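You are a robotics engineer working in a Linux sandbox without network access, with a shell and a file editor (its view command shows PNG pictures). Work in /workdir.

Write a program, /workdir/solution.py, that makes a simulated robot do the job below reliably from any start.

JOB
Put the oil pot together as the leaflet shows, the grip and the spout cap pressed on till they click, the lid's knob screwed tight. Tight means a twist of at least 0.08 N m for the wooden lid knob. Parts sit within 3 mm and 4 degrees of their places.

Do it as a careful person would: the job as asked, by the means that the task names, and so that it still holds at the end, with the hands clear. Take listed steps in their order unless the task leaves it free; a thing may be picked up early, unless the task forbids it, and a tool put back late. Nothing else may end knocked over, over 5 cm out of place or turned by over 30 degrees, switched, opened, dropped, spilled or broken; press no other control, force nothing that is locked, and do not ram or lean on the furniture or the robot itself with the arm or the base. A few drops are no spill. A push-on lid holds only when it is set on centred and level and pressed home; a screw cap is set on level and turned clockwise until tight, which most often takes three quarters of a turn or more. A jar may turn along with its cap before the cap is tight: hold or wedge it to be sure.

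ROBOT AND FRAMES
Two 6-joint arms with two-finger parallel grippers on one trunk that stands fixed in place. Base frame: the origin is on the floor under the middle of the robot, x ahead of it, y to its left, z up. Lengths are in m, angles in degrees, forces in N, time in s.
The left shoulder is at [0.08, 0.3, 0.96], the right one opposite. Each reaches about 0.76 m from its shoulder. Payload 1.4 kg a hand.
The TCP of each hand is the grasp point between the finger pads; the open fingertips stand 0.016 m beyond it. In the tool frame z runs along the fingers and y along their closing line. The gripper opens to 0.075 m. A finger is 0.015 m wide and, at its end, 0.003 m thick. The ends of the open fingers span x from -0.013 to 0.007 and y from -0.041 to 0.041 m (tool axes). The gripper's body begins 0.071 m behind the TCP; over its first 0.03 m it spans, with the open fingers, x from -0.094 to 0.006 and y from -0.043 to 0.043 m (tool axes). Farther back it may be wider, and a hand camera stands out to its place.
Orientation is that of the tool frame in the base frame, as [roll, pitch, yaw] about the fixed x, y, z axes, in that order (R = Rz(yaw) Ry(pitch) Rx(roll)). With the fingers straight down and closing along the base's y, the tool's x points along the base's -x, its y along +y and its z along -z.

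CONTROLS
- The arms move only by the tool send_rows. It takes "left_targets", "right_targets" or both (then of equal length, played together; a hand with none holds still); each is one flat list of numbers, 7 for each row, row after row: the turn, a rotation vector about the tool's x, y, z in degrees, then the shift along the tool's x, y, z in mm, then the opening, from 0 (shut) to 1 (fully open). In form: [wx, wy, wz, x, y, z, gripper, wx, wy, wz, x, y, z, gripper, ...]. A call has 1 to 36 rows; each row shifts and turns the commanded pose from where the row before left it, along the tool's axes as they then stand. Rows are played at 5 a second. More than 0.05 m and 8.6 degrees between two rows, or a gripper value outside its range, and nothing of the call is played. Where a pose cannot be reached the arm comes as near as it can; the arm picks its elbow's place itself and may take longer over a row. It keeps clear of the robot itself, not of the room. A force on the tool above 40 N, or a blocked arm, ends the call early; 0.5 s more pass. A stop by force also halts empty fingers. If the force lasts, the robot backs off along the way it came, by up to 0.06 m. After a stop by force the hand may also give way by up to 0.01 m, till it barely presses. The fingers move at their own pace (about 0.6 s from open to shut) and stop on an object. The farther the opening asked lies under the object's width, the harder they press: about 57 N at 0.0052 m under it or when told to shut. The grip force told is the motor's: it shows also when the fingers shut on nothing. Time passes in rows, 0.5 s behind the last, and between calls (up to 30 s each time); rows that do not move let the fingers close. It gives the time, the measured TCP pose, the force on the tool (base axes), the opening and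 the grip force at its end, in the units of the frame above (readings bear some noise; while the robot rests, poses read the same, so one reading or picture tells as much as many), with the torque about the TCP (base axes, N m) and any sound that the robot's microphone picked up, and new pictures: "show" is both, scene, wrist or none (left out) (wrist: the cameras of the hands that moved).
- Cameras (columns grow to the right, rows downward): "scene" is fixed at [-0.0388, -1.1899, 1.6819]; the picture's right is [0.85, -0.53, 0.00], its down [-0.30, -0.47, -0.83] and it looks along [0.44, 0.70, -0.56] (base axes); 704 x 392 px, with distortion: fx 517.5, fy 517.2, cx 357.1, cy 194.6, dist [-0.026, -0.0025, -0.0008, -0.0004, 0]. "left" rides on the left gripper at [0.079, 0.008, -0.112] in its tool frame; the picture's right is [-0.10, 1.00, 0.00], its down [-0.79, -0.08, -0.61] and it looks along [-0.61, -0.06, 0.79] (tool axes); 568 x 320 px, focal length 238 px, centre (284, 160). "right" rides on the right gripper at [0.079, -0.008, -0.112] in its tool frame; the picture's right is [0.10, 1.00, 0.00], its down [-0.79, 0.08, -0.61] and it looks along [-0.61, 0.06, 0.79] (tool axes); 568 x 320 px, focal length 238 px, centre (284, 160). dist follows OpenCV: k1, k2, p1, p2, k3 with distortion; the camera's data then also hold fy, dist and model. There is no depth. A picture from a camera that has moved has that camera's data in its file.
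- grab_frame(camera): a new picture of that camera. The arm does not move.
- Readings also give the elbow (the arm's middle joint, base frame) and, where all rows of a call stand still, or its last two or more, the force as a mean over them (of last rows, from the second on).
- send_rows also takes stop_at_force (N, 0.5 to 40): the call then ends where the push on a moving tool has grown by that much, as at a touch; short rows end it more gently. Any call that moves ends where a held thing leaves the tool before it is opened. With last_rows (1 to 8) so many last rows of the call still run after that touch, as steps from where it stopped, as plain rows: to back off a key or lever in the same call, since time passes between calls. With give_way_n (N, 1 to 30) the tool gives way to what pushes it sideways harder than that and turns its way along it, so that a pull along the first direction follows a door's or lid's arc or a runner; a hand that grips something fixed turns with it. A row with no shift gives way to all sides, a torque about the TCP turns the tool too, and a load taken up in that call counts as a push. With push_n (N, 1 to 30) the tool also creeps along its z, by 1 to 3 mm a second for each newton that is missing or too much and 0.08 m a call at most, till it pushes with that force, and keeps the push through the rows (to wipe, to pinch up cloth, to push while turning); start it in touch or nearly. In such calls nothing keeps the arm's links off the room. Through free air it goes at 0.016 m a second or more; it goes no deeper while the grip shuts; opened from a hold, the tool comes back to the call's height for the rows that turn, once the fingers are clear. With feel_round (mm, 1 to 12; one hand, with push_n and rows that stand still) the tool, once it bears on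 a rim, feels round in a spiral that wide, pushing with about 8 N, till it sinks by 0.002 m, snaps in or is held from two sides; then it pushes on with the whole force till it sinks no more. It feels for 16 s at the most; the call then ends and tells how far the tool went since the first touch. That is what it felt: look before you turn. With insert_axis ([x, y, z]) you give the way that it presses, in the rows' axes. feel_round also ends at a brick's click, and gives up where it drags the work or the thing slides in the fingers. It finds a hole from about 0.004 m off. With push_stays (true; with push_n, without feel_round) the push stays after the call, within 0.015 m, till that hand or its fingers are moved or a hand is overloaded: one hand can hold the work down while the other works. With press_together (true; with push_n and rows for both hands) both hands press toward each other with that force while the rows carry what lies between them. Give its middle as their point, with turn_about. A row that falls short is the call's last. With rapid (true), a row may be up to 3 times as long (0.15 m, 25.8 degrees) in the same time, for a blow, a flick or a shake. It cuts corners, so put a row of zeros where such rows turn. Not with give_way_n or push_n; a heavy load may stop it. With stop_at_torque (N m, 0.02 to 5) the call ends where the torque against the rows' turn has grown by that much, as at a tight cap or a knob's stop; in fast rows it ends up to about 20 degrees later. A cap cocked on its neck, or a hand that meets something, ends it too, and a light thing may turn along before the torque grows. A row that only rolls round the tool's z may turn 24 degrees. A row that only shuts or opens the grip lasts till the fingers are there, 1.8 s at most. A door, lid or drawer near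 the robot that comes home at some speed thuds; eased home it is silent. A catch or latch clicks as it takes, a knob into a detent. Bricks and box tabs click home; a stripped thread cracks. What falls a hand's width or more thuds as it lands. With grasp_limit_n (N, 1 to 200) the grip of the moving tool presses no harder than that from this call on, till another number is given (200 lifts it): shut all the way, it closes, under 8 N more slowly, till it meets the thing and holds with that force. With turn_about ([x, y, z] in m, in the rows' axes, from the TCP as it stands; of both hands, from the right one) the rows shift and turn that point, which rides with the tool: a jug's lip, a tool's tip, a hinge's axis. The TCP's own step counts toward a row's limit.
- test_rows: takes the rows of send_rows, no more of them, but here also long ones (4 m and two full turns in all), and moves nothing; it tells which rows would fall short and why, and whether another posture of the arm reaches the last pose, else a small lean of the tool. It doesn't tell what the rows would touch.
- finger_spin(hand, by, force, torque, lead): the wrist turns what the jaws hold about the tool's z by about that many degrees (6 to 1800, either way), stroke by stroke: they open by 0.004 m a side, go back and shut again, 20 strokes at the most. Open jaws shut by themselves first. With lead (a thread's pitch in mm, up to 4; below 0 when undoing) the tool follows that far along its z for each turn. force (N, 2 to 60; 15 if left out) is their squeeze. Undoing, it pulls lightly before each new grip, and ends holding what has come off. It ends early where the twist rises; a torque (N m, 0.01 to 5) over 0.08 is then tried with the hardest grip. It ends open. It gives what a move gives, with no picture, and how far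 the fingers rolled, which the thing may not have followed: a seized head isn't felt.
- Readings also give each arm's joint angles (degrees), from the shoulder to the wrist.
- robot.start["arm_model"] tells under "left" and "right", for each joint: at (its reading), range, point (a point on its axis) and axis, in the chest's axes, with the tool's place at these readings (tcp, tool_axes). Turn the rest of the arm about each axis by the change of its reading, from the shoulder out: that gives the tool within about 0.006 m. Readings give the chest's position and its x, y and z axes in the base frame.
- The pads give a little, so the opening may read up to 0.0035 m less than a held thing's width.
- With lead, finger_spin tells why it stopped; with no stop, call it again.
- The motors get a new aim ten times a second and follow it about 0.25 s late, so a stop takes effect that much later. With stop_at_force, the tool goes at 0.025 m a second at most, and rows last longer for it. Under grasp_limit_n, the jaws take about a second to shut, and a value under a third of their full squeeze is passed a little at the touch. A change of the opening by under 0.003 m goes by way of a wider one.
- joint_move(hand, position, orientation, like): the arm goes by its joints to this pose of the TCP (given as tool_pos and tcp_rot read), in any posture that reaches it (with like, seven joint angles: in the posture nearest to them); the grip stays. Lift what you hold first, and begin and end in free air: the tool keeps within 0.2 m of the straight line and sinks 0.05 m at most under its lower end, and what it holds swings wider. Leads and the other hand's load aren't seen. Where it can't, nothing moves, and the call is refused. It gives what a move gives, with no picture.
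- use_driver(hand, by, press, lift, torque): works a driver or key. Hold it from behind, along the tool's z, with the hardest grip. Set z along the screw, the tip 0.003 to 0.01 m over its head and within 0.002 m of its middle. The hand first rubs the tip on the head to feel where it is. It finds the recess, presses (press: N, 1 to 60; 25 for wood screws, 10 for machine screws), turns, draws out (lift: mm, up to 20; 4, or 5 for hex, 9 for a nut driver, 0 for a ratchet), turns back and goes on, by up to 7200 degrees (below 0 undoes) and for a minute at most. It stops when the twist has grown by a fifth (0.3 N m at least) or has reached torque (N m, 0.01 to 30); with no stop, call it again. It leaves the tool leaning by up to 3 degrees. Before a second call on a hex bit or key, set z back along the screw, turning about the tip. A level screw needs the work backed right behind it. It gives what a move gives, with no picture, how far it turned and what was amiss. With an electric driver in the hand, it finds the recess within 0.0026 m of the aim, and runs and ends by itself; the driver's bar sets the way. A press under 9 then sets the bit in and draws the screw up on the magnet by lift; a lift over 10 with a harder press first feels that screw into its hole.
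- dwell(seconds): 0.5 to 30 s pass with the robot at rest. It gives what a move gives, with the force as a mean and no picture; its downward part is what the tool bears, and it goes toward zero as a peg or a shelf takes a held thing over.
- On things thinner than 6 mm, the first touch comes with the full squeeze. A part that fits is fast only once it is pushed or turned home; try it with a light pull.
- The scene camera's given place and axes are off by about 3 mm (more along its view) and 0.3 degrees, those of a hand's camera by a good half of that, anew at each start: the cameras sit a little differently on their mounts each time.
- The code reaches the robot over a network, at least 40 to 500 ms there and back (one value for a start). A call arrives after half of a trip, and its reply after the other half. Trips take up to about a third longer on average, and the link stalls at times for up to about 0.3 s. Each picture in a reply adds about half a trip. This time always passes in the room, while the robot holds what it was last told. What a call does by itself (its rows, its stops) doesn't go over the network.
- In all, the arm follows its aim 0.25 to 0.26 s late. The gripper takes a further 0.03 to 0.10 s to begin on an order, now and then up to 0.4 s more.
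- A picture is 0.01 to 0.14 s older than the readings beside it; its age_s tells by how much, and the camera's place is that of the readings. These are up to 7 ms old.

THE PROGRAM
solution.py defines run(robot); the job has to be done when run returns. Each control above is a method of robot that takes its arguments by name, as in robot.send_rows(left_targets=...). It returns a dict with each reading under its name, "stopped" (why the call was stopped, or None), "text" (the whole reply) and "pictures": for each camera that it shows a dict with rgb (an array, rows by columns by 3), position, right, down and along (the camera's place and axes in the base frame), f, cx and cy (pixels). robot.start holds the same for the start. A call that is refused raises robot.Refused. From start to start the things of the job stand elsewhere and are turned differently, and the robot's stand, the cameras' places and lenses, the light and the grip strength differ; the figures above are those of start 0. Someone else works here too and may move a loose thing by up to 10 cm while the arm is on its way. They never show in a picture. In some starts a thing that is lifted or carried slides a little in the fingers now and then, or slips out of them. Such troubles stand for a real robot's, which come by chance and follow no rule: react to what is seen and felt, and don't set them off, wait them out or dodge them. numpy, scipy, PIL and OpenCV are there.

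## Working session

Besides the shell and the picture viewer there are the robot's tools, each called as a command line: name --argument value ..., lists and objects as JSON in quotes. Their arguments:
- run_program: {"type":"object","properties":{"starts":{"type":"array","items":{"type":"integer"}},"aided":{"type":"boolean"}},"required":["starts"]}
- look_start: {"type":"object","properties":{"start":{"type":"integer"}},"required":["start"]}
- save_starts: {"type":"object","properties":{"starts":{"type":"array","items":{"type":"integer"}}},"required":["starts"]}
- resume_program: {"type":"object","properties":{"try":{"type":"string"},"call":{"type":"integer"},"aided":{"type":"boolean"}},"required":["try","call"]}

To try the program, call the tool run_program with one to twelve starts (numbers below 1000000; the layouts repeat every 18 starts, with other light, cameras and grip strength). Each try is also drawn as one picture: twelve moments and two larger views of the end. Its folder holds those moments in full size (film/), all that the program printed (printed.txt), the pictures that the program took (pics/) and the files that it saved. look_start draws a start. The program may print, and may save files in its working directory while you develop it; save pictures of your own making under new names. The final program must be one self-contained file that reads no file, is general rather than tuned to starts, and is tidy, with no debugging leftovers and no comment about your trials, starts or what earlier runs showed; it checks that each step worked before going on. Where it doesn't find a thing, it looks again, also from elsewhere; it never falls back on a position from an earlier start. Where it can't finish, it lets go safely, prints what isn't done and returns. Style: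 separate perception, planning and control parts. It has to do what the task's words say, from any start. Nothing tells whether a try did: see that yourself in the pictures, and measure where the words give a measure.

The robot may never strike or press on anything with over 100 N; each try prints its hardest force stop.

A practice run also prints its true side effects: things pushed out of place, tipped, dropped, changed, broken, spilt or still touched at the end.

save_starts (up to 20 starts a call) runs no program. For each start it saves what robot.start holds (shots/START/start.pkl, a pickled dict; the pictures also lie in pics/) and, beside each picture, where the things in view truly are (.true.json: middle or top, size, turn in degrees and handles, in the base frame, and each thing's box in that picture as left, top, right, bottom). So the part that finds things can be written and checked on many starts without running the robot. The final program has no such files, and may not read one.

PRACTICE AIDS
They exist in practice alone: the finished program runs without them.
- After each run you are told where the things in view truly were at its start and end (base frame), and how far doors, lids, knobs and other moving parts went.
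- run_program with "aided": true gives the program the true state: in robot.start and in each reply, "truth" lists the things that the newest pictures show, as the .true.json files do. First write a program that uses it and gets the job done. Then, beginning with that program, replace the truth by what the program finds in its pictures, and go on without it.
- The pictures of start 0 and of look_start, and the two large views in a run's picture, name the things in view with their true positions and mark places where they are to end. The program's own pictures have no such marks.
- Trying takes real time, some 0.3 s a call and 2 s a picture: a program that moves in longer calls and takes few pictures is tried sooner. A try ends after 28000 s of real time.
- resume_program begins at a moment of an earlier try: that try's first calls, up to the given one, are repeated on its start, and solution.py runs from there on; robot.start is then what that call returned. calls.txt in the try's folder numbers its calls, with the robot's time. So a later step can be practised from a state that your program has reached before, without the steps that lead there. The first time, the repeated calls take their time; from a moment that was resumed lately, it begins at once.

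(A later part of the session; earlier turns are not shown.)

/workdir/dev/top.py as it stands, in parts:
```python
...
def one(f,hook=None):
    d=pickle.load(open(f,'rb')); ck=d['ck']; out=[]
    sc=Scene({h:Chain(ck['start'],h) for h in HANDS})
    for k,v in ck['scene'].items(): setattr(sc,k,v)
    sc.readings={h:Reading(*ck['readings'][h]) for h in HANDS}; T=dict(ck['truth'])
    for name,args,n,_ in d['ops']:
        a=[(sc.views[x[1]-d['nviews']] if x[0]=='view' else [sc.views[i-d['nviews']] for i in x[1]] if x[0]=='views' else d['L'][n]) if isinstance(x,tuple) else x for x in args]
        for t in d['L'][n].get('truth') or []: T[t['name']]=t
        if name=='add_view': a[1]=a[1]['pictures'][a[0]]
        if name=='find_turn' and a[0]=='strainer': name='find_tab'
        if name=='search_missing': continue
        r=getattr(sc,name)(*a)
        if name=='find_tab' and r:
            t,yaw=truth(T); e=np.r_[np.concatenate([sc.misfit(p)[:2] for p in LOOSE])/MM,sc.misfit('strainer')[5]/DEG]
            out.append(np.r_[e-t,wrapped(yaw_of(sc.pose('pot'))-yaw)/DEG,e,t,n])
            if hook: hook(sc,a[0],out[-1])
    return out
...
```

```bash
cd /workdir && cat src/e_scene.py
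```

```text
# Tilts (degrees) at which parts rest other than upright: tipped over the board's edge, leaning, lying or upturned.
TILTS = {"lid": (9,), "cartridge": (13, 90), "grip": (90,), "cap": (90, 180), "knob": (64, 90, 180), "cup": (22, 60),
         "strainer": (180,)}
SQUAT = ("cap", "knob")  # these look much alike however they lie


def resting(name, tilt, heading):
    """The part's pose, over the point under its middle, when it rests leaning toward the heading."""
    axes = rotation(UP * heading) @ rotation([0, tilt, 0])
    middle = axes[:2, 2] * SHAPES[name].height / 2
    return frame(-np.r_[middle, (SHAPES[name].skin() @ axes[2]).min()], axes)


def resting_ways(name, steepest=180):
    tilts = [tilt for tilt in (0, *TILTS.get(name, ())) if tilt <= steepest]
    return [resting(name, tilt * DEG, heading * DEG) for tilt in tilts
            for heading in range(0, 360, 360 if tilt % 180 == 0 else 60 if tilt < 20 else 15 if name == "grip" else 30)]


def lodging_ways(name):
    """Poses, in its carrier's axes, in which a part that fell onto its seat may have lodged: level or cocked."""
    seat, half = SEATS[name], UP * SHAPES[name].height / 2
    ways = [frame(seat.foot + UP * share * seat.depth) for share in (0, 0.2, 0.4)]
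    for tilt, heading in itertools.product(np.radians([20, 40]), np.radians(range(0, 360, 30))):
        axes = rotation(rotation(UP * heading)[:, 1] * tilt)
        ways.append(frame(seat.foot + UP * SHAPES[name].radius * np.sin(tilt) + half - axes @ half, axes))
    return ways


class Scene(Estimate):
    """Finds the board and the parts in pictures, and keeps track of them."""

    GATE = 70
    TILE = 0.07

    def __init__(self, chains):
        super().__init__(chains)
        self.board = None
        self.views = []
        self.unsure = {}  # parts whose turn or lie is open, each with the first picture that may settle it
        self.doubts = {}  # how many pictures in a row did not show each part
        self.dropped = {}  # where parts left the fingers
        self.decoys = []  # parts, each with a place where something else was taken for it
        self.mishaps = {hand: [] for hand in HANDS}  # the postures in which something went wrong

    def shape(self, name):
        """The part's shape, without its handle or tab for as long as their direction is unknown."""
        return SHAPES[name].body if name in self.unsure else SHAPES[name]

    def middle(self, name):
        return apply(self.pose(name), UP * SHAPES[name].height / 2)

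    def root(self, name):
        """The hand that carries the part, or the part at the bottom of its stack."""
        return name if self.carrier.get(name) is None else self.root(self.carrier[name])

    def stack(self, name):
        """The part and all that has been put on it."""
        return [name] + [part for rider, carrier in self.carrier.items() if carrier == name for part in self.stack(rider)]

    def neighbours(self, name):
        """The parts that stand on the worktop near the part, itself included."""
        return [part for part in self.local
                if self.carrier[part] is None and length(self.middle(part) - self.middle(name)) < SHAPES[part].extent + 0.07]

    def held_by(self, hand):
        return next((name for name, carrier in self.carrier.items() if carrier == hand), None)

    def whole(self, name):
        """The shape of the part's stack."""
        riders = self.stack(name)[1:]
        return SHAPES[name].carrying([(SHAPES[part], foot_on_pot(part) - foot_on_pot(name)) for part in riders])

    def add_view(self, camera, picture):
        last_cast = next((view.cast for view in reversed(self.views) if view.camera == camera), 0.0)
        self.views.append(View(camera, picture, self.readings, last_cast))
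        return self.views[-1]

    def setting(self, view):
        """The arms and the backdrop, each with its pose in the camera."""
        pieces = []
        for hand, reading in view.readings.items():
            tool, joints = self.locate(hand, view.readings)[0], self.chains[hand].forward(reading.joints)[2]
            pieces += [apply(tool, piece) for piece in hand_pieces(reading.opening) + [CAMERA + cube(0.022)]]
            pieces += [np.vstack([a + cube(0.03), b + cube(0.03)]) for a, b in zip(joints[:4], joints[1:])]
        room = inverse(self.locate_camera(view)[0])
        return [(Hull(pieces), room), (Backdrop(self.board), room)]

    def around(self, view, name, setting):
        """All that may hide the part or show behind it."""
        return setting + [(self.shape(part), self.in_view(view, part)[0]) for part in self.local if part != name]

    def apart(self, view, name, setting):
        """The same without the part's own stack."""
        return setting + [(self.shape(part), self.in_view(view, part)[0]) for part in self.local
                          if part not in self.stack(name)]

    def find_board(self):
        """Takes the board's lowest and highest x and y from the green in all pictures."""
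        cell, first = 0.005, np.array([0.15, -0.9])
        green = np.zeros((130, 360), np.uint8)
        for view in self.views:
            camera = inverse(self.locate_camera(view)[0])
            cells = np.moveaxis(np.indices(green.shape), 0, -1) * cell + first
            pixels = view.project(apply(camera, np.dstack([cells, np.full(green.shape, BOARD_TOP)])))
            colours = view.colours(pixels)
            green |= view.shows(pixels) & is_green(colours) & (hue(colours) < -0.17)
        green = cv2.morphologyEx(green, cv2.MORPH_OPEN, np.ones((7, 7), np.uint8))
        _, labels, sizes, _ = cv2.connectedComponentsWithStats(green)
        cells = np.argwhere((labels > 0) & (sizes[labels, cv2.CC_STAT_AREA] > 300))
        if len(cells):
            self.board = np.array([cells.min(0), cells.max(0)]) * cell + first

    def over_board(self, point, margin=0.0):
        return bool(np.all((point[:2] > self.board[0] + margin) & (point[:2] < self.board[1] - margin)))

    def floor(self, point):
        """The point of the worktop under this one; along the board's edge, halfway down to the counter."""
        on_board = (self.over_board(point, 0.015) + self.over_board(point, -0.005)) / 2
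        return np.r_[point[:2], COUNTER_TOP + on_board * (BOARD_TOP - COUNTER_TOP)]

    def worktop(self, name):
        """The lowest and highest x and y at which the part may rest."""
        return self.board + [[-0.035, -0.12], [0.05 - SHAPES[name].radius, 0.14]]

    def set_down(self, name, pose, level=20.0):
        """Starts the pose of a part that rests on the worktop afresh."""
        if tilt_of(pose) > 30 * DEG:
            deviation = spread(level, 3, 2, 12)
        elif tilt_of(pose) < DEG and self.over_board(pose[:3, 3], 0.03 if name == "lid" else 0.015):
            deviation = spread(level, 0.2, 0.1, 3)
        else:
            deviation = spread(level, 4, 6, 3)
        self.place(name, None, pose, adjoint(frame(axes=pose[:3, :3].T)) * deviation)

    def slacken(self, name, scale=1.0):
        """Allows for the held part having slid between the pads or, if it is held off its middle, swung there."""
        in_tool = np.r_[np.array([1.5, 0.3, 1.5]) * MM, np.array([0.4, 2.5 if name in LOOSE else 0.5, 0.4]) * DEG]
        self.loosen(name, adjoint(inverse(self.local[name])) * in_tool * scale)

    def stir(self):
        """Allows for the loose parts on the pot having shifted within their play."""
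        for name in LOOSE:
            if self.root(name) == "pot":
                play = spread(0.9, 0.25, 0.15, name == "strainer")
                self.relax(name, frame(SEATS[name].foot), [0.7, 0.7, 0, 0, 0, 1], play)
        if self.root("knob") == "pot":
            self.relax("knob", frame(SEATS["knob"].foot), [0, 0, 1, 0.5, 0.5, 1], spread(0.3, 0.4, 0.5, 0))

    def pick_up(self, name, hand, hold):
        self.place(name, hand, hold, spread(0.4, 0.4, 0.3, 0.3))
        self.slacken(name)
        for record in (self.dropped, self.unsure, self.doubts):
            record.pop(name, None)

    def leave_on_pot(self, name):
        """Takes a part that is let go to have settled in its seat."""
        yaw = yaw_of(inverse(self.pose(SEATS[name].carrier)) @ self.pose(name)) * (name == "strainer")
        self.stir()
        self.place(name, SEATS[name].carrier, upright(SEATS[name].foot, yaw), spread(1.5, 1.5, 1.5, name == "strainer"))
        self.loosen("pot", spread(2, 0, 0, 1.5))

    def leave_on_board(self, name):
        """Takes a part that is let go to have settled on the board."""
        pose = self.pose(name)
        if tilt_of(pose) < 30 * DEG:
            self.set_down(name, upright(np.r_[pose[:2, 3], BOARD_TOP], yaw_of(pose)), 4)
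        else:
            self.set_down(name, pose, 8)
            self.unsure[name], self.dropped[name] = len(self.views), pose

    def leave_shifted(self, name, handle_pose):
        """Takes a part to have slid along with its handle."""
        before = self.pose(HANDLES[name])
        shift, turn = (handle_pose - before)[:3, 3] * [1, 1, 0], yaw_of(handle_pose @ inverse(before))
        pose = shifted(turned(self.pose(name), before[:3, 3], turn), shift)
        self.local[name] = inverse(self.pose(self.carrier[name])) @ pose
        self.stir()
        self.loosen("pot", spread(1.5, 0, 0, 1.5))

    def lose(self, name):
        self.dropped[name] = self.pose(name)
        self.forget(name)

    def doubt(self, name):
        """Has the part looked at closely before it is handled again."""
        self.doubts[name] = 2
        if self.carrier[name] is None:
            self.unsure.setdefault(name, len(self.views))

    def disbelieve(self, name):
        """Has a part that could not be made out sought afresh."""
        self.doubts[name] = 2
        if name not in self.carrier.values():
            self.decoys.append((name, self.pose(name)[:2, 3]))
            self.forget(name)
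            self.unsure.pop(name, None)

    def fit(self, view, name, setting, farthest):
        """Fits the part to the picture near where it is believed to be."""
        pose, twists = self.in_view(view, name)
        middle = apply(pose, UP * SHAPES[name].height / 2)
        too_near = middle[2] < 0.04 or SHAPES[name].distance(inverse(pose)[None, :3, 3])[0] < 0.03
        if too_near or (view.camera in HANDS and length(middle) > 0.55):
            return None
        covariance = twists @ self.covariance @ twists.T
        doubt = np.sqrt(np.trace(covariance[:3, :3]) + np.trace(covariance[3:5, 3:5]) * SHAPES[name].extent ** 2)
        reach = int(np.clip(3 + 3 * doubt * view.focal[0] / middle[2], 4, farthest))
        covered = self.is_covered(name)
        return fit_shape(view, self.shape(name), pose, 4 * covariance + np.diag(spread(1, 1, 0.5, 0.5) ** 2),
                         self.around(view, name, setting), reach, sure=covered or self.carrier[name] in HANDS,
                         beyond=covered * (SHAPES[name].radius + 4 * MM))

    def confirm(self, view, name, setting, farthest=36):
        """True if the picture shows the part where it should be, False if it plainly does not, else None."""
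        fit = self.fit(view, name, setting, farthest)
        if fit is None:
            return None
        coloured, in_sight = colour_share(view, self.shape(name), fit.pose, self.around(view, name, setting))
        enough = fit.count >= (8 if self.carrier[name] in HANDS else 12)
        matches = fit.share > 0.5 and enough and (coloured > 0.6 or in_sight < 0.15)
        if matches and self.fuse(view, name, fit, self.GATE):
            return True
        plain = fit.sought >= 18 and in_sight > 0.35
        return False if plain and (matches or fit.share < 0.4 or coloured < 0.4) else None

    def sightings(self, view, name, setting, region, ways):
        """The likeliest resting poses of the part within the region (lowest and highest x and y), best first."""
        shape, camera, others = self.whole(name).body, setting[0][1], self.apart(view, name, setting)
        lattice = view.lattice(4)
        depth = cast_all(others, view.rays(lattice.reshape(-1, 2)))[0].reshape(lattice.shape[:2])

        def is_free(pixels):
            cell = np.clip(pixels, 0, view.size - 1).astype(int) // 4
            return view.shows(pixels) & (depth[cell[..., 1], cell[..., 0]] >= Backdrop.DEPTH)

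        found, decoys = [], [place for part, place in self.decoys if part == name]
        for x, y in itertools.product(*(np.arange(low + self.TILE / 2, high + self.TILE / 2, self.TILE)
                                        for low, high in region.T)):
            spot = np.array([x, y, BOARD_TOP])
            seen = apply(camera, spot)
            if seen[2] < 0.08 or np.abs(view.project(seen) / view.size - 0.5).max() > 0.75:
                continue
            if view.camera in HANDS and length(seen) > 0.6:
                continue
            count = int(self.TILE / max(1.7 * seen[2] / view.focal[0], 1.5 * MM)) + 1
            steps = ((np.arange(count) + 0.5) / count - 0.5) * self.TILE
            shifts = np.array(list(itertools.product(steps, steps, [0.0])))
            shifts = shifts[((spot + shifts)[:, :2] < region[1] + self.TILE / count).all(1)]
            for way in ways:
                scores = score_shifts(view, shape, camera @ shifted(way, spot), shifts @ camera[:3, :3].T, is_free)
                pose = shifted(way, spot + shifts[scores.argmax()])
                if scores.max() > 0.3 and all(length(pose[:2, 3] - place) > 0.025 for place in decoys):
                    found.append((scores.max(), pose))
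        checked = []
        for _, pose in sorted(found, key=lambda item: -item[0])[:6]:
            loose = adjoint(frame(axes=pose[:3, :3].T)) * spread(10, 3, 3, 8)
            fit = fit_shape(view, shape, camera @ pose, loose @ loose.T, others, 4)
            if fit is not None and fit.count >= 12:
                coloured, in_sight = colour_share(view, shape, fit.pose, others)
                if in_sight > 0.5 and not (name == "strainer" and self.is_lid(view, fit.pose, others)):
                    checked.append((fit.share * coloured - 0.05 * (tilt_of(pose) > DEG), pose))
        return sorted(checked, key=lambda item: -item[0])

    @staticmethod
    def is_lid(view, pose, others):
        """Whether a disc that was taken for the strainer has the lid's red rim."""
        fit = fit_shape(view, SHAPES["lid"], pose @ frame(UP * 15 * MM), np.diag(spread(5, 5, 5, 1) ** 2), others, 4)
        return fit is not None and fit.share > 0.45

    def search(self, view, name, region, steepest=15, least_score=0.55):
        """Looks for the part on the worktop, tilted by up to so many degrees. Tells whether it was found."""
        if view.camera not in HANDS and name in ("lid", "strainer", "cartridge"):
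            return False  # from afar, too many things are as colourless as these
        setting = self.setting(view)
        sightings = self.sightings(view, name, setting, region, resting_ways(name, steepest))
        if not sightings or sightings[0][0] < max(least_score, 0.68 * (view.camera not in HANDS)):
            return False
        self.set_down(name, sightings[0][1])
        self.unsure[name], self.doubts[name] = self.views.index(view), 0
        for part in SHAPES:
            if self.root(part) == name and self.is_tracked(part):
                self.confirm(view, part, setting, 5)
        return True

    def search_missing(self, view, steepest, least_score):
        for name in SHAPES:
            if name not in self.local and (steepest < 30 or max(TILTS.get(name, [0])) > 30):
                self.search(view, name, self.worktop(name), steepest, least_score)

    def is_over_seat(self, name, pose):
        return name in SEATS and length(pose[:2, 3] - apply(self.pose("pot"), foot_on_pot(name))[:2]) < 0.06

    def search_seat(self, view, name):
        """Looks whether a part that was dropped over the pot has lodged in its seat."""
        if view.camera not in HANDS or name not in self.dropped or not self.is_over_seat(name, self.dropped[name]):
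            return False
        setting = self.setting(view)

        def try_at(pose):
            self.place(name, SEATS[name].carrier, pose, spread(6, 6, 8, 8))
            fit = self.fit(view, name, setting, 36)
            if fit is None:
                return 0.0
            coloured, in_sight = colour_share(view, SHAPES[name], fit.pose, self.around(view, name, setting))
            return fit.count / (fit.sought + 10) * coloured * (in_sight > 0.4) - 0.05 * (tilt_of(pose) > DEG)

        if try_at(max(lodging_ways(name), key=try_at)) > 0.56 and self.confirm(view, name, setting):
            self.doubts[name] = 0
            return True
        self.forget(name)
        return False

    def recent_views(self, name, count=7):
        """The pictures since the part was found that show it largest."""
        sizes, farthest = [], 0.27 if name in SQUAT else np.inf
        for view in self.views[self.unsure[name]:]:
            middle = apply(self.in_view(view, name)[0], UP * SHAPES[name].height / 2)
            if middle[2] > 0.05 and length(middle) < farthest and view.shows(view.project(middle)):
                sizes.append((view.focal[0] / length(middle), view))
        return [view for _, view in sorted(sizes, key=lambda item: -item[0])[:count]]

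    def find_turn(self, name, views):
        """Finds which way the pot's handle or the strainer's tab points. Tells whether that is plain."""
        turns = (np.arange(-60, 60, 0.75) if self.carrier[name] else np.arange(0, 360, 3)) * DEG
        scores = np.zeros(len(turns))
        shape = self.whole(name)
        for view in views:
            pose, others = self.in_view(view, name)[0], self.apart(view, name, self.setting(view))
            for i, turn in enumerate(turns):
                edges = visible_edges(view, shape, pose @ upright((0, 0, 0), turn), others, shape.radius + 4 * MM)
                edges = select(edges, view.shows(edges.pixels))
                if len(edges.points):
                    scores[i] += edge_evidence(view, shape, edges)
        best = scores.argmax()
        rival = scores[np.abs(wrapped(turns - turns[best])) > 12 * DEG].max()
        least, ratio, lead = (7, 1.3, 5) if self.carrier[name] else (4, 1.6, 7)
        plain = is_plain(scores[best], rival, ratio, lead) and scores[best] > least
        if plain:
            self.turn(name, turns[best])
            self.loosen(name, spread(0, 0, 0, (turns[1] - turns[0]) / DEG))
        return plain

    def find_tab(self, views):
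        """Measures the strainer under the lid by its tab. Tells whether the pictures show that plainly."""
        if not self.find_turn("strainer", views):
            return False
        self.loosen("strainer", spread(0, 0, 0, 2))
        for view in views:
            fit = self.fit(view, "strainer", self.setting(view), 4)
            if fit and fit.share > 0.5:
                self.fuse(view, "strainer", fit, self.GATE)
        return True

    def find_lie(self, name, views):
        """Finds how a round part stands or lies. Tells whether that is plain."""
        views = [(view, self.setting(view)) for view in views[:3]]
        if not views:
            return False
        spot, trials = self.floor(self.middle(name)), []
        for way in resting_ways(name):
            trial = copy.copy(self)
            trial.mean, trial.covariance, trial.local = self.mean.copy(), self.covariance.copy(), dict(self.local)
            trial.set_down(name, shifted(way, spot), 6)
            for view, setting in views:
                trial.confirm(view, name, setting, 12)
            fits = [fit for fit in (trial.fit(view, name, setting, 2) for view, setting in views) if fit]
            share = sum(fit.count for fit in fits) / (sum(fit.sought for fit in fits) + 5)
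            trials.append((sum(fit.likeness for fit in fits), share, trial))
            if trials[0][1] > 0.85 and name not in self.dropped and name not in SQUAT:
                break
        score, share, best = max(trials, key=lambda item: item[0])
        self.mean, self.covariance, self.local = best.mean, best.covariance, best.local
        rivals = [item[0] for item in trials if tilt_of(inverse(best.pose(name)) @ item[2].pose(name)) > 25 * DEG]
        return share > 0.55 and is_plain(score, max(rivals, default=0), 1.06, 0.1)

    def make_sure(self, name):
        """Tries to settle the turn or the lie of a part that was found. Tells whether it is settled."""
        finds = [self.find_turn if len(SHAPES[name].plates) else self.find_lie]
        if name == "strainer" and (name in self.dropped or self.is_upturned(name)):
            finds.insert(0, self.find_lie)
        if name in self.unsure and all(find(name, self.recent_views(name)) for find in finds):
            del self.unsure[name]
        return name not in self.unsure

    def is_upturned(self, name):
        """Whether the part is the strainer, and has to be turned over before it can go on."""
        return name == "strainer" and tilt_of(self.pose(name)) > 60 * DEG

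    def is_covered(self, name):
        return name == self.carrier.get("lid")

    def is_tracked(self, name):
        """Whether the part's place is known, and enough of it shows there to be fitted."""
        if name not in self.local or self.is_covered(name):
            return False
        return not (self.carrier[name] in self.unsure and SEATS[name].foot[0])

    def study(self, view):
        """Checks each known part against the picture, and seeks nearby those that have left their places.

        Gives the verdict on each part.
        """
        setting = self.setting(view)
        verdicts = {name: self.confirm(view, name, setting) for name in SHAPES if self.is_tracked(name)}
        for name in list(verdicts):
            if self.carrier[name] in HANDS and verdicts[name] is False and view.camera in HANDS:
                self.slacken(name, 4)
                verdicts[name] = self.confirm(view, name, setting)
            elif (not self.carrier[name] and self.stack_verdict(name, verdicts) is False
                  and tilt_of(self.pose(name)) < 30 * DEG):
                nearby = self.pose(name)[:2, 3] + np.array([[-0.14], [0.14]])
                verdicts[name] = self.search(view, name, np.clip(nearby, *self.worktop(name)))
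        for name in self.local:
            verdict = self.stack_verdict(name, verdicts)
            if verdict is not None and (verdict or view.camera in HANDS):
                self.doubts[name] = 0 if verdict else self.doubts.get(name, 0) + 1
        return verdicts

    def stack_verdict(self, name, verdicts):
        """The verdict on the part's stack as a whole."""
        stack = [verdicts.get(part) for part in self.stack(name)]
        return True if True in stack else False if False in stack else None

    def is_missing(self, name):
        """Whether the part was never found or was lost, or pictures have repeatedly failed to show it."""
        return name not in self.local or (self.carrier[name] not in HANDS and self.doubts.get(name, 0) > 1)

    def misfit(self, name):
        """The shift and turn (pot's axes) by which the part is off its place."""
        return pose_to_step(inverse(self.pose("pot") @ frame(foot_on_pot(name))) @ self.pose(name))

    def offset(self, name):
        """How far the strainer is turned, or the lid or its seat shifted, as a share of what the job allows."""
        if name == "strainer":
            return abs(self.misfit(name)[5]) / ALLOWED_TURN
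        return max(length(self.misfit(part)[:2]) for part in (name, self.carrier[name])) / ALLOWED_SHIFT


def is_plain(score, rival, ratio, lead):
    return score > max(ratio * rival, rival + lead)
```

```bash
cd /workdir && cat src/i_job.py
```

```text
# ======================================================================================
# Control: the job
# ======================================================================================

class Job:
    """The steps of the leaflet. Each step's method does one move and tells whether the step is then done."""

    ATTEMPTS = 16

    def __init__(self, robot):
        self.troubles = (Setback, robot.Refused)
        self.scene = Scene({hand: Chain(robot.start, hand) for hand in HANDS})
        self.scene.note(robot.start)
        self.arms = {hand: Arm(robot, self.scene, hand) for hand in HANDS}
        self.lookout = Lookout(robot, self.scene, self.arms)
        self.slides = []  # the parts that have been shifted where they sit
        self.screwed = 0.0  # how far the knob has turned freely
        self.chances = 0  # how often the held part may yet fail to go on before it is gripped anew

    # Taking

    def check_unmoved(self, name, before, verdicts):
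        """Gives up the move unless the part is still about where it was."""
        scene = self.scene
        step = pose_to_step(inverse(before) @ scene.pose(name)) * [1, 1, 1, 0.05, 0.05, 0.05]
        gone = scene.stack_verdict(name, verdicts) is False or scene.is_missing(name)
        if gone or length(step) > 0.012 or scene.root(name) in scene.unsure:
            scene.doubt(name)
            raise Setback(f"the {name} is not where it was")

    def reach_round(self, name, stop, carry):
        """Brings the open fingers round the part, looking at it on the way. Gives the arm."""
        if carry.hand is None:
            for part in self.scene.neighbours(name):
                self.scene.doubt(part)
            raise Setback(f"neither hand can get at the {name}")
        scene, arm = self.scene, self.arms[carry.hand]
        self.lookout.park(other_hand(arm.hand))
        arm.travel(raised(stop.pose @ carry.pick, stop.rise), stop.opening)
        overlap = apply(stop.pose, SHAPES[name].skin())[:, 2].max() - apply(stop.pose @ carry.pick, TIP_CORNERS)[:, 2].min()
        clear = min(overlap + 0.012, stop.rise)
        for heights in ([clear], [clear, 0.012]):
            self.check_unmoved(name, stop.pose, self.lookout.look(arm.hand))
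            tool = scene.pose(name) @ carry.pick
            arm.follow([raised(tool, height) for height in heights], stride=0.012)
        if arm.sink(tool) > 2 * MM:  # a finger has met something beside the part
            arm.ease()
            arm.settle(raised(tool, 0.009), attempts=4)
            arm.set_fingers(PINCHES[name].width + 2 * TIGHT_PLAY)
            arm.sink(tool)
        arm.ease()
        arm.settle(tool, 1.2 * MM, 2 * MM, 4)
        if length(arm.error(tool)[:3]) > 5 * MM:
            scene.doubt(name)
            raise Setback(f"the fingers do not get round the {name}")
        return arm

    def grasp(self, name, stop, carry):
        """Shuts the fingers on the part. Gives the arm, and the part's pose in the hand as the pads square it."""
        arm = self.reach_round(name, stop, carry)
        if self.scene.is_upturned(name):  # its tab is caught only by fingertips that touch the board
            arm.sink(raised(arm.pose, -0.01))
            arm.ease()
        arm.pinch(name)
        error = pose_to_step(inverse(arm.pose) @ self.scene.pose(name) @ carry.pick)
        return arm, step_to_pose(error * [1, 0, 1, 0, 1, 0]) @ inverse(carry.pick)

    def take(self, name):
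        stop, carry = plan_taking(self.scene, name)
        arm, hold = self.grasp(name, stop, carry)
        self.scene.pick_up(name, arm.hand, hold)
        self.chances = 3
        top = arm.pose[2, 3] + stop.rise
        arm.rise(0.02)
        arm.nudge(np.r_[plan_lift(self.scene, name, top - arm.pose[2, 3]), 0, 0, 0], rest=1)
        self.lookout.look(arm.hand)

    # Putting

    def approach(self, name, stop):
        """Carries the held part to over the stop. Gives the turn that it has there about its own axis."""
        arm = self.arms[self.scene.carrier[name]]
        tool = stop.best((arm.hand, 0))[1]
        self.lookout.park(other_hand(arm.hand))
        arm.travel(raised(stop.pose @ tool, stop.rise))
        self.scene.slacken(name)
        return upright((0, 0, 0), yaw_of(tool @ self.scene.local[name]))

    def put_down(self, name, pose=None):
        """Sets the held part on the board: in the given pose, or else wherever it can go."""
        scene, arm = self.scene, self.arms[self.scene.carrier[name]]
        pose = plan_aside(scene, name) if pose is None else pose
        if pose is None:
            raise Setback(f"the {name} cannot be put down as it is held")
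        spin = self.approach(name, Stop(scene, name, pose, LIFT, RELEASE, holding(scene, name)))
        self.lookout.look(arm.hand)
        tool = pose @ spin @ inverse(scene.local[name])
        arm.follow([raised(tool, 0.012)], stride=0.012)
        if arm.sink(raised(tool, -MM)) > 7 * MM:
            raise Setback(f"something is under the {name}")
        scene.leave_on_board(name)
        arm.release(name, LIFT)
        self.lookout.look(arm.hand)

    def line_up(self, name, stop):
        """Holds the part just over its seat. Gives the tool's pose with the part home, and the cameras that watch."""
        scene, arm, seat = self.scene, self.arms[self.scene.carrier[name]], SEATS[name]
        pot = scene.pose("pot")
        spin = self.approach(name, stop)
        scene.loosen("pot", spread(1, 0, 0, 0.5))
        self.check_unmoved("pot", pot, self.lookout.look(arm.hand))
        cameras = self.lookout.watch(arm.hand, raised(seat_pose(scene, name), seat.depth)[:3, 3])
        for watching in (cameras[1:], cameras):
            for camera in watching:
                self.lookout.look(camera)
            self.check_unmoved("pot", pot, {})
            tool = seat_pose(scene, name) @ spin @ inverse(scene.local[name])
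            if length(arm.error(raised(tool, seat.depth + 0.008))[:3]) > 0.012:
                arm.follow([raised(tool, seat.depth + 0.010)], stride=0.012)
            arm.settle(raised(tool, seat.depth + 0.006), 0.8 * MM, 2.5 * MM)
            scene.slacken(name, 0.3)
        return tool, cameras

    def press_on(self, arm, name, tool):
        """Slides the part onto its post, and presses harder and harder till it clicks.

        The push slants toward the pot's foot and against any drift, so that the pot neither tips nor swivels.
        """
        if arm.sink(raised(tool, -4 * MM)) > 0.012 and not arm.clicked:
            raise Setback(f"the {name} does not go on")
        touching, point = arm.reading.pose, self.scene.pose(name)[:3, 3]
        slant = -UP - 0.3 * np.sign(SEATS[name].foot[0]) * self.scene.pose("pot")[:3, 0]
        self.chances = 0  # if it does not click, the push may have cocked it between the pads
        for force in (3, 4.5, 6, 7.5, 9, 10.5, 12, 13.5, 15):
            back = arm.error(tool)[:3]
            if arm.clicked or back[2] > 7 * MM or length(back[:2]) > 0.011:  # any farther, the pot is giving way
                break
            arm.move([arm.pressing(touching, point, slant * force + back * [400, 400, 0])], stride=0.01)
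        if not arm.clicked:
            raise Setback(f"the {name} did not click")

    def lower_in(self, arm, name, tool):
        """Lowers the part into its seat, or as far as there is room to open the fingers."""
        space, opening = Space(self.scene, arm.hand, [name]), PINCHES[name].width + 2 * RELEASE
        heights = np.arange(22 if name == "cartridge" else 0) * MM
        short = max((height for height in heights if space.gap(raised(tool, height), opening) < 2 * MM), default=0)
        tool = raised(tool, 0.8 * MM if name in LOOSE else short)  # pressing would push what has play aside
        left = arm.sink(tool)
        if SEATS[name].proud < left < 0.01:  # it may only be jammed, as bearing down draws the soft arm aside
            arm.ease()
            left = arm.sink(tool)
        if left > SEATS[name].proud:
            raise Setback(f"the {name} does not go in")
        if name in LOOSE:
            arm.settle(tool, attempts=4)

    def put_on(self, name, stop):
        scene, arm = self.scene, self.arms[self.scene.carrier[name]]
        tool, cameras = self.line_up(name, stop)
        self.chances -= 1
        try:
            (self.press_on if name in CLICKING else self.lower_in)(arm, name, tool)
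        except Setback:
            if not arm.clicked:
                scene.loosen("pot", spread(3, 0, 0, 4))
                arm.ease()
                arm.rise(max(arm.error(tool)[2] + SEATS[name].depth, 0) + 0.018)
                raise
        scene.leave_on_pot(name)
        arm.release(name, max(SEATS[name].depth + arm.error(tool)[2], 0.03))
        if not any([self.lookout.look(camera).get(name) for camera in cameras] + [arm.clicked]):
            if not self.lookout.inspect(name):
                scene.lose(name)

    def is_seated(self, name):
        scene = self.scene
        if scene.root(name) != "pot":
            return False
        if name in CLICKING:
            return any(arm.clicked for arm in self.arms.values())
        return (scene.local[name][2, 3] - SEATS[name].foot[2] < SEATS[name].proud
                and tilt_of(scene.local[name]) < (3.5 if name in LOOSE else 8) * DEG)

    # Shifting

    def slide(self, name):
        """Sets a part straight where it sits, pinching its handle. Tells whether a hand could get at that."""
        scene, handle = self.scene, HANDLES[name]
        stop = Stop(scene, handle, scene.pose(handle), 0.03, PINCHES[handle].play)
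        carry = plan_carry(handle, stop, stop)
        if carry.hand is None:
            return False
        arm, hold = self.grasp(handle, stop, carry)
        try:
            tool = scene.pose("pot") @ plan_straightening(scene, name) @ inverse(hold)
            way = (arm.error(tool)[:3] / 2 + (scene.pose("pot") - scene.pose("strainer"))[:3, 3]) * [1, 1, 0]
            beyond = shifted(tool, way / length(way) * 1.5 * MM * (name == "lid"))  # takes the strainer along
            arm.nudge(0.9 * arm.error(beyond), stride=0.004)
            for goal in (beyond, tool):
                arm.settle(goal, 0.6 * MM)
        finally:
            scene.leave_shifted(name, arm.pose @ hold)
            arm.release(handle, stop.rise)
        return True

    def push_tab(self):
        """Turns the strainer straight by pushing its tab with one fingertip. Tells whether a hand could get at it."""
        scene = self.scene
        way = -np.sign(scene.misfit("strainer")[5])
        hand, touch = plan_push(scene, way)
        if hand is None:
            return False
        arm, start = self.arms[hand], shifted(touch, [-way * RUN_UP, 0, 0])
        self.lookout.park(other_hand(hand))
        arm.travel(raised(scene.pose("strainer") @ start, 0.025), FULL_OPENING)
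        self.lookout.look(hand)
        arm.settle(raised(scene.pose("strainer") @ start, 0.016), 1.5 * MM, 3 * MM)
        if arm.sink(scene.pose("strainer") @ start) > 3 * MM:
            raise Setback("the finger does not get beside the strainer's tab")
        straight = scene.pose("pot") @ frame(foot_on_pot("strainer") + [way * 1.5 * MM, 0, 0])  # it shifts by its play
        arm.nudge(0.8 * arm.error(straight @ touch), stride=0.003)
        arm.settle(straight @ touch, MM, 2.5 * MM, 4)
        scene.leave_shifted("strainer", straight)
        arm.nudge(arm.error(straight @ start))
        arm.rise(0.025)
        return True

    # Screwing

    def stroke(self, arm, middle, angle, force, pace, **options):
        """Grips the knob anew and turns it, pressing the lid down so that it holds still. Tells whether it stopped."""
        scene = self.scene
        axis = seat_pose(scene, "knob")[:3, 3]
        start = turned(shifted(middle, axis + UP * 2 * MM), axis, angle / 2)
        back = wrapped(yaw_of(arm.pose @ inverse(start)))
        arm.set_fingers(PINCHES["knob"].width + 2 * PINCHES["knob"].play)
        turns = np.linspace(back, 0, int(abs(back) / (7.5 * DEG)) + 2)[1:]
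        arm.follow([turned(start, axis, turn) for turn in turns], rest=1)
        arm.settle(start, 1.2 * MM, 2 * MM, 3)
        arm.pinch("knob")
        scene.stir()
        scene.loosen("pot", spread(0.4, 0, 0, 0.4))
        self.lookout.look(arm.hand)
        axis = scene.pose("knob")[:3, 3]
        inward = np.clip(2 * (scene.pose("pot")[:3, 3] - axis), -5 * MM, 5 * MM) * [1, 1, 0]
        return arm.twist(axis, angle, inward, force, pace, **options)

    def screw(self):
        """Turns the knob till it is snug, and gives it the last twist. Tells whether it is tight."""
        scene = self.scene
        hand, middle, sweep = plan_strokes(scene)
        if hand is None:
            raise Setback("neither hand can turn the knob")
        stop = Stop(scene, "knob", scene.pose("knob"), 0.03, PINCHES["knob"].play)
        arm = self.reach_round("knob", stop, Carry(0, hand, inverse(stop.pose) @ shifted(middle, stop.pose[:3, 3])))
        try:
            for _ in range(round(1440 * DEG / sweep)):
                if not self.stroke(arm, middle, sweep, 7, 5 * DEG, stop_at_torque=SNUG_TWIST):
                    self.screwed += sweep
                elif (self.screwed > 180 * DEG  # a knob that stops sooner is cocked rather than snug
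                      and self.stroke(arm, middle, 40 * DEG, 7, 2.5 * DEG, stop_at_torque=SNUG_TWIST)):
                    self.stroke(arm, middle, 26 * DEG, 11, 2 * DEG)
                    if self.stroke(arm, middle, 20 * DEG, 11, 1.5 * DEG, stop_at_torque=TIGHT_TWIST):
                        return True
            return False
        finally:
            scene.stir()
            scene.loosen("pot", spread(1.5, 0, 0, 1.5))
            arm.release("knob", stop.rise)

    # The steps

    def mount(self, name):
        scene = self.scene
        self.lookout.locate_around("pot")
        self.lookout.locate_around(name)
        if scene.root(name) == "pot" and not self.is_seated(name):
            scene.loosen(name, spread(2, 2, 2, 0))
            self.lookout.inspect(name, 3)
        if self.is_seated(name):
            return name != "strainer" or self.square_up(0.7, "strainer")
        if scene.carrier[name] not in HANDS:
            self.take(name)
            self.lookout.locate("pot")
        holds = holding(scene, name)
        stop = next_stop(scene, name, holds)
        if not (self.chances and plan_carry(name, stop, stop).hand):
            self.chances = 1
            self.put_down(name, plan_relay(scene, name, None, holds)[1])
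            scene.unsure.setdefault(name, len(scene.views) - 1)
        elif scene.is_upturned(name):
            self.put_down(name, stop.pose)
            scene.lose(name)
        else:
            self.put_on(name, stop)
        return False

    def tighten(self):
        return self.mount("knob") and self.screw()

    def square_up(self, share, *names):
        """Straightens a part that is off by over this share of what the job allows; each time the share grows."""
        scene = self.scene
        self.lookout.locate("pot")
        self.lookout.inspect_top()
        for name in names:
            off = scene.offset(name) > min(share + 0.1 * self.slides.count(name), 1)
            if off and (self.slide(name) or name == "strainer" and self.push_tab()):
                self.slides.append(name)
                return False
        return all(scene.offset(name) < 1 for name in names)

    def withdraw(self):
        """Sets down what is still held, and takes the hands clear."""
        for hand in HANDS:
            name = self.scene.held_by(hand)
            if name:
                self.put_down(name)
        for hand in HANDS:
            self.lookout.park(hand)
        return True

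    def recover(self):
        """After a setback: notes what has slipped out of the fingers, and backs the hands off."""
        for arm in self.arms.values():
            name = self.scene.held_by(arm.hand)
            self.scene.mishaps[arm.hand].append(arm.reading.joints)
            with contextlib.suppress(*self.troubles):
                if name in CLICKING and arm.clicked:
                    self.scene.leave_on_pot(name)
                    arm.release(name, SEATS[name].depth)
                elif name and not arm.holds(name):
                    self.scene.lose(name)
                arm.back_off()

    def attempt(self, step):
        """Repeats the step, recovering from setbacks, till it is done. Tells whether it is."""
        for arm in self.arms.values():
            arm.clicked = False
            self.scene.mishaps[arm.hand].clear()
        for _ in range(self.ATTEMPTS):
            try:
                if step():
                    return True
            except self.troubles as trouble:
                print(f"Setback: {trouble}.")
                self.recover()
        return False

    def run(self):
        steps = [("find the parts", self.lookout.survey)]
        steps += [(f"put the {name} on", functools.partial(self.mount, name)) for name in SEATS]
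        steps += [("screw the knob tight", self.tighten),
                  ("set the strainer and the lid straight", functools.partial(self.square_up, 0.55, "strainer", "lid"))]
        while steps and self.attempt(steps[0][1]):
            print(f"Done: {steps.pop(0)[0]}.")
        if not self.attempt(self.withdraw):
            steps.append(("take the hands clear", None))
        print("Not done: " + "; ".join(text for text, _ in steps) + "." if steps else "The oil pot is put together.")


def run(robot):
    Job(robot).run()
```

```bash
cd /workdir && export OMP_NUM_THREADS=1 && sed -i "s/if name=='find_turn' and a\[0\]=='strainer': name='find_tab'/if name=='find_turn' and a[0]=='strainer': name,a='find_tab',a[1:]/" dev/top.py && timeout 500 python dev/top.py -v
```

```text
['-v'] 129 248s cup xy, str xy, lid xy, turn, potyaw: mean [0.0, -0.35, -0.1, 0.07, -0.05, -0.28, 0.21, -0.19] rms [0.42, 0.65, 0.69, 0.87, 0.4, 0.57, 0.73, 0.36] max [1.2, 1.3, 2.1, 4.3, 1.0, 1.5, 2.4, 0.8]
028_start144 484 [ 0.9 -0.1 -0.5 -4.3  0.6 -0.4  0.9 -0.1] true [-1.8 -1.7 -0.5  0.1 -0.1  0.9  0.2]
027_start126 484 [ 0.6  0.4  0.7 -2.7  0.5  0.1 -0.3 -0. ] true [-0.2 -1.1  0.3  0.  -1.   0.1 -1.7]
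028_start144 454 [ 0.7  0.1  0.6 -2.6  0.6  0.6 -0.8  0.1] true [-1.8 -1.7 -2.5 -2.5 -3.4 -4.4  1.2]
033_start238 544 [-0.1  0.6  1.   2.3 -0.3  0.5  1.4 -0.4] true [-2.1  0.4 -3.5 -0.3 -3.1  0.4 -3.2]
045_start10 650 [-0.5  0.7  0.2 -2.2 -0.   0.2 -0.2 -0.8] true [ 0.4 -0.5  0.7  1.8  0.5  0.4 -1.5]
045_start10 627 [-0.3  0.5  0.6 -2.1  0.1  0.3  0.6 -0.8] true [ 0.4 -0.5  0.2  1.9 -0.4  0.6 -3.5]
033_start4 508 [-0.3 -0.3 -2.1  0.4 -0.2 -0.2  0.7  0.2] true [ 0.9 -0.2  2.1  1.4  0.8  1.8  0.9]
030_start172 537 [-0.3 -0.3  1.4 -1.5 -0.4  0.5 -0.4 -0.3] true [ 0.9 -0.9 -0.1  0.4  0.9 -0.9  2.6]
```

```bash
cd /workdir && cat src/b_shapes.py src/h_lookout.py
```

```text
def bore(radius, depth):
    return (0, depth), (radius, depth, HOLE), (radius, 0, HOLE)


SHAPES = {
    "pot": Shape([profile(CREAM, (0, 0), (55, 0), (57.9, 3), (57.9, 99), (56, 99), (56, 3), (0, 3)),
                  profile(STEEL, (0, 0), (4.6, 0), (4.6, 17), (12, 17), (12, 21.6), (4.8, 21.6), (4.8, 60.4),
                          (0, 60.4), x=97),
                  profile(CREAM, (0, 60), (7.6, 60), (7.6, 78.3), (11, 78.3), (11, 82.3), (7, 82.3), (7, 91.5),
                          (5.6, 93.3), (4.4, 93.3), (0, 93.3, BLACK), x=-84.2)],
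                 plates=[(57, 88, -8, 8, 19.3)], ring=(57, 98.9, 3)),
    "cup": Shape([profile(RED, (0, 0), (30.4, 0), (30.4, 32), (51.4, 32), (52.6, 33.7), (52.6, 57.6), (59.6, 57.6),
                          (59.6, 58.6), (51.4, 58.6), (51.4, 78), (50.6, 78), (50.6, 32.6), (30, 32.4), (30, 1),
                          (0, 1))]),
    "cartridge": Shape([profile(CREAM, (0, 0), (25, 0), (27.9, 2), (27.9, 9), (27.9, 34.3, BLACK), (27.9, 40.5),
                                (0, 40.5))]),
    "strainer": Shape([profile(STEEL, (0, 0), (29.5, 0), (48.4, 23), (55.5, 23), (55.5, 23.7), (47.6, 23.7),
                               (30.9, 2.2), (0, 2.2))], plates=[(-11.2, 11.2, -82.4, -54, 23.7)]),
    "grip": Shape([profile(WOOD, *bore(5, 40), (13.9, 0), (13.9, 60.8), (9.1, 66), (0, 66))]),
    "knob": Shape([profile(WOOD, *bore(3, 10), (10.6, 0), (10.6, 12), (16.9, 13), (16.9, 22), (13, 26), (0, 26))]),
    "cap": Shape([profile(RED, *bore(7.5, 12), (10.9, 0), (10.9, 15.7), (9.1, 18), (0, 18))]),
    "lid": Shape([profile(CREAM, (0, 0), (43, 0), (43, 8.1), (55.4, 8.1), (11.7, 16.3), (11.7, 25.6, STEEL),
                          (2.8, 25.6, STEEL), (2.8, 35, STEEL), (0, 35, STEEL))], ring=(55.4, 8.1, 2)),
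}

# Where each part goes, in the leaflet's order: on which part, the place of its foot there, how far it slides in,
# and how proud it may seem to stand once it is set on.
Seat = namedtuple("Seat", "carrier foot depth proud")
SEATS = {name: Seat(carrier, np.array([x, 0, z]) * MM, depth * MM, proud * MM) for name, carrier, x, z, depth, proud in (
    ("grip", "pot", 97, 21.6, 39, 3), ("cap", "pot", -84.2, 82.3, 11, 3), ("cup", "pot", 0, 44, 56, 4),
    ("cartridge", "cup", 0, 4, 74, 6), ("strainer", "cup", 0, 55.6, 23, 3), ("lid", "strainer", 0, 18.8, 6, 3),
    ("knob", "lid", 0, 25.6, 9.4, 6))}
CLICKING = ("grip", "cap")
LOOSE = ("cup", "strainer", "lid")
HANDLES = {"strainer": "strainer", "lid": "knob"}  # what is pinched to shift a part where it sits


def foot_on_pot(name):
    return np.zeros(3) if name == "pot" else SEATS[name].foot + foot_on_pot(SEATS[name].carrier)


# Cuts through a finger from its tip back, in tool axes (mm): z, the far edge's x and the thickness.
FINGER_CUTS = np.array([(16, -6, 2.5), (-10, -30, 6), (-30, -53, 13.5), (-50, -92, 21), (-70, -94, 21)]) * MM
FINGER_EDGE = 6.5 * MM
TIP_CORNERS = np.array([(x, 0, FINGER_CUTS[0, 0]) for x in (FINGER_CUTS[0, 1], FINGER_EDGE)])
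PAD = np.array([-1, 0, 11]) * MM
PALM = np.array(list(itertools.product((-94, 4), (-44, 44), (-62, -100)))) * MM
MOTOR = np.array(list(itertools.product((-74, -14), (-30, 30), (-100, -200)))) * MM
CAMERA = np.array([79, 0, -112]) * MM


def hand_pieces(opening):
    """The hand as convex pieces of eight corners, the fingertips first."""
    fingers = [np.array([((cut[1], FINGER_EDGE)[near], side * (opening / 2 + outer * cut[2]), cut[0])
                         for near in (0, 1) for outer in (0, 1) for cut in FINGER_CUTS[i:i + 2]])
               for i in range(len(FINGER_CUTS) - 1) for side in (-1, 1)]
    return fingers + [PALM, MOTOR]


def cube(half):
    return np.array(list(itertools.product((-half, half), repeat=3)))


class Hull:
    """A dark body made of convex pieces, each given by its corners."""

    def __init__(self, pieces):
        planes = [np.unique(ConvexHull(piece).equations.round(6), axis=0) for piece in pieces]
        self.first = np.cumsum([0] + [len(some) for some in planes[:-1]])
        self.planes = np.vstack(planes) - [0, 0, 0, 1.5 * MM]

    def cast(self, origin, rays):
        """How far along each ray it first meets the body, and the material there."""
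        closing = rays @ self.planes[:, :3].T + 1e-12
        t = -(self.planes[:, :3] @ origin + self.planes[:, 3]) / closing
        enter = np.maximum.reduceat(np.where(closing < 0, t, -np.inf), self.first, axis=1)
        leave = np.minimum.reduceat(np.where(closing > 0, t, np.inf), self.first, axis=1)
        depth = np.where((enter > 0) & (enter < leave), enter, np.inf).min(1)
        return depth, np.where(np.isfinite(depth), BLACK, BOARD)


class Backdrop:
    """What shows behind all else: the board, given by its lowest and highest x and y, and the room."""

    DEPTH = 100.0

    def __init__(self, board):
        self.low, self.high = board[0] + 6 * MM, board[1] - 6 * MM

    def cast(self, origin, rays):
        spots = origin[:2] + rays[:, :2] * (BOARD_TOP - origin[2]) / np.minimum(rays[:, 2:], -1e-9)
        on_board = ((spots > self.low) & (spots < self.high)).all(1)
        return np.full(len(rays), self.DEPTH), np.where(on_board, BOARD, ROOM)


# ======================================================================================
# Control: looking
# ======================================================================================

class Lookout:
    """Moves the cameras about till the scene knows where a part is."""

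    def __init__(self, robot, scene, arms):
        self.robot, self.scene, self.arms = robot, scene, arms

    def picture(self, camera):
        if camera in HANDS:
            picture = self.arms[camera].picture()
        else:
            picture = self.robot.grab_frame(camera=camera)["pictures"][camera]
        for arm in self.arms.values():
            name = self.scene.held_by(arm.hand)
            if name and not arm.holds(name):
                raise Setback(f"the {name} has slipped out of the fingers")
        return self.scene.add_view(camera, picture)

    def look(self, camera):
        return self.scene.study(self.picture(camera))

    def park(self, hand):
        """Takes an empty hand out of the way."""
        arm, pose = self.arms[hand], rest_pose(self.scene.chains[hand])
        if length(arm.error(pose)[:3]) > 0.03 and not self.scene.held_by(hand):
            arm.travel(pose)

    def view_from(self, hand, target, distance, preference):
        """Brings the hand's camera to a view of the target. Tells whether there was one."""
        arm, space = self.arms[hand], Space(self.scene, hand)
        opening = arm.reading.opening if self.scene.held_by(hand) else FULL_OPENING
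        for tool in itertools.islice(space.viewpoints(target, distance, opening, preference), 3):
            if space.route(tool, opening) is not None:
                arm.travel(tool, None if self.scene.held_by(hand) else opening)
                return True
        return False

    def watch(self, hand, target):
        """Sets the other hand's camera to see the target past this hand's fingers. Gives the cameras that watch it."""
        own = np.arctan2(*self.scene.pose(hand)[1::-1, 0])

        def preference(heading, lean):
            return 6 * (abs(np.cos(heading - own)) - 0.55) ** 2 + 2 * abs(lean - 35 * DEG)

        return [hand, other_hand(hand)][:1 + self.view_from(other_hand(hand), target, 0.24, preference)]

    def close_views(self, target):
        """Takes pictures of the target from one side after another."""
        scene = self.scene
        for hand in sorted(HANDS, key=lambda hand: bool(scene.held_by(hand)) + length(scene.chains[hand].base - target)):
            bearing = scene.chains[hand].bearing(target)
            for turn, slant, distance in ((0, 15, 0.18), (55, 25, 0.17), (-55, 25, 0.17)):
                def preference(heading, lean):
                    return 2 * abs(heading - bearing - turn * DEG) + 2 * abs(lean - slant * DEG)

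                self.park(other_hand(hand))
                if self.view_from(hand, target, distance, preference):
                    yield self.picture(hand)

    def wide_views(self):
        """Takes pictures of the whole worktop, one after another."""
        for hand in HANDS:
            self.park(hand)
        yield self.picture("scene")
        for hand, arm in self.arms.items():
            if not self.scene.held_by(hand):
                for pose in survey_poses(self.scene, hand):
                    if Space(self.scene, hand).route(pose, FULL_OPENING) is not None:
                        arm.travel(pose, FULL_OPENING)
                        yield self.picture(hand)
                self.park(hand)

    def survey(self):
        """Raises the hands, and finds the board and as many of the parts as show."""
        scene, views = self.scene, []
        for arm in self.arms.values():
            if arm.pose[2, 3] < 0.95:
                arm.follow([shifted(arm.pose, [-0.02, 0, 0.96 - arm.pose[2, 3]])], rest=0)
        for view in self.wide_views():
            views.append(view)
            scene.find_board()
        if scene.board is None:
            raise Setback("the board is not in sight")
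        for view in views:
            scene.study(view)
            scene.search_missing(view, 15, 0.7)
        scene.study(views[0])
        scene.find_board()
        for steepest, view in itertools.product((15, 180), views[1:]):
            scene.search_missing(view, steepest, 0.55)
        for name in list(scene.unsure):
            scene.unsure[name] = scene.views.index(views[0])
            scene.make_sure(name)
        return True

    def seek(self, name):
        """Looks for a missing part: first where it last was, then all over the worktop."""
        scene = self.scene
        last = scene.pose(name) if name in scene.local else scene.dropped.get(name)
        spots = [] if last is None else [scene.floor(last[:3, 3])]
        if spots and name == "pot":
            spots = [apply(last, UP * SHAPES[name].height)]
        elif spots and scene.is_over_seat(name, last):
            spots.insert(0, self.top_of(name))
        close = [itertools.islice(self.close_views(spot), 3) for spot in spots]
        first = len(scene.views)
        for view in itertools.chain(*close, self.wide_views()):
            scene.study(view)
            if (not scene.is_missing(name) or scene.search_seat(view, name)
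                    or scene.search(view, name, scene.worktop(name), 180)):
                return
        if not any(scene.search(view, name, scene.worktop(name), 180, 0.4) for view in scene.views[first:]):
            scene.decoys.clear()
            raise Setback(f"the {name} is not in sight")

    def locate(self, name):
        """Makes sure where the part is, and how it stands or lies."""
        scene = self.scene
        if scene.is_missing(name):
            self.seek(name)
        views = self.close_views(scene.middle(name))
        while not scene.make_sure(name):
            view = next(views, None)
            if view is not None:
                scene.study(view)
            if view is None or scene.is_missing(name):
                scene.disbelieve(name)
                raise Setback(f"the {name} cannot be made out")

    def locate_around(self, name):
        """Makes sure of the part and of what stands near it."""
        self.locate(name)
        for part in self.scene.neighbours(name):
            if part in self.scene.unsure:
                with contextlib.suppress(Setback):
                    self.locate(part)

    def top_of(self, name):
        """Where to look to see the part on the pot, and the strainer's tab with it."""
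        aside = 0.035 if name in ("strainer", "lid") else 0.0
        height = SHAPES[name].height * (0.3 if name == "lid" else 1)
        return apply(self.scene.pose("pot"), foot_on_pot(name) + [0, -aside, height])

    def inspect(self, name, count=2):
        """Measures anew how the part sits on the pot. Gives the verdicts of up to so many pictures that showed it."""
        studies = map(self.scene.study, itertools.islice(self.close_views(self.top_of(name)), count + 2))
        return list(itertools.islice((verdicts for verdicts in studies if verdicts.get(name)), count))

    def inspect_top(self):
        """Measures anew which way the strainer's tab points and, once the lid is on, how that sits."""
        scene, first = self.scene, len(self.scene.views)
        if scene.root("lid") == "pot":
            pot_seen = any(verdicts.get(name) for verdicts in self.inspect("lid", 4) for name in CLICKING)
            seen = pot_seen and scene.find_tab(scene.views[first:])
        else:
            seen = self.inspect("strainer")
        if not seen:
            scene.doubt("pot")
            raise Setback("the top of the pot cannot be made out")
```

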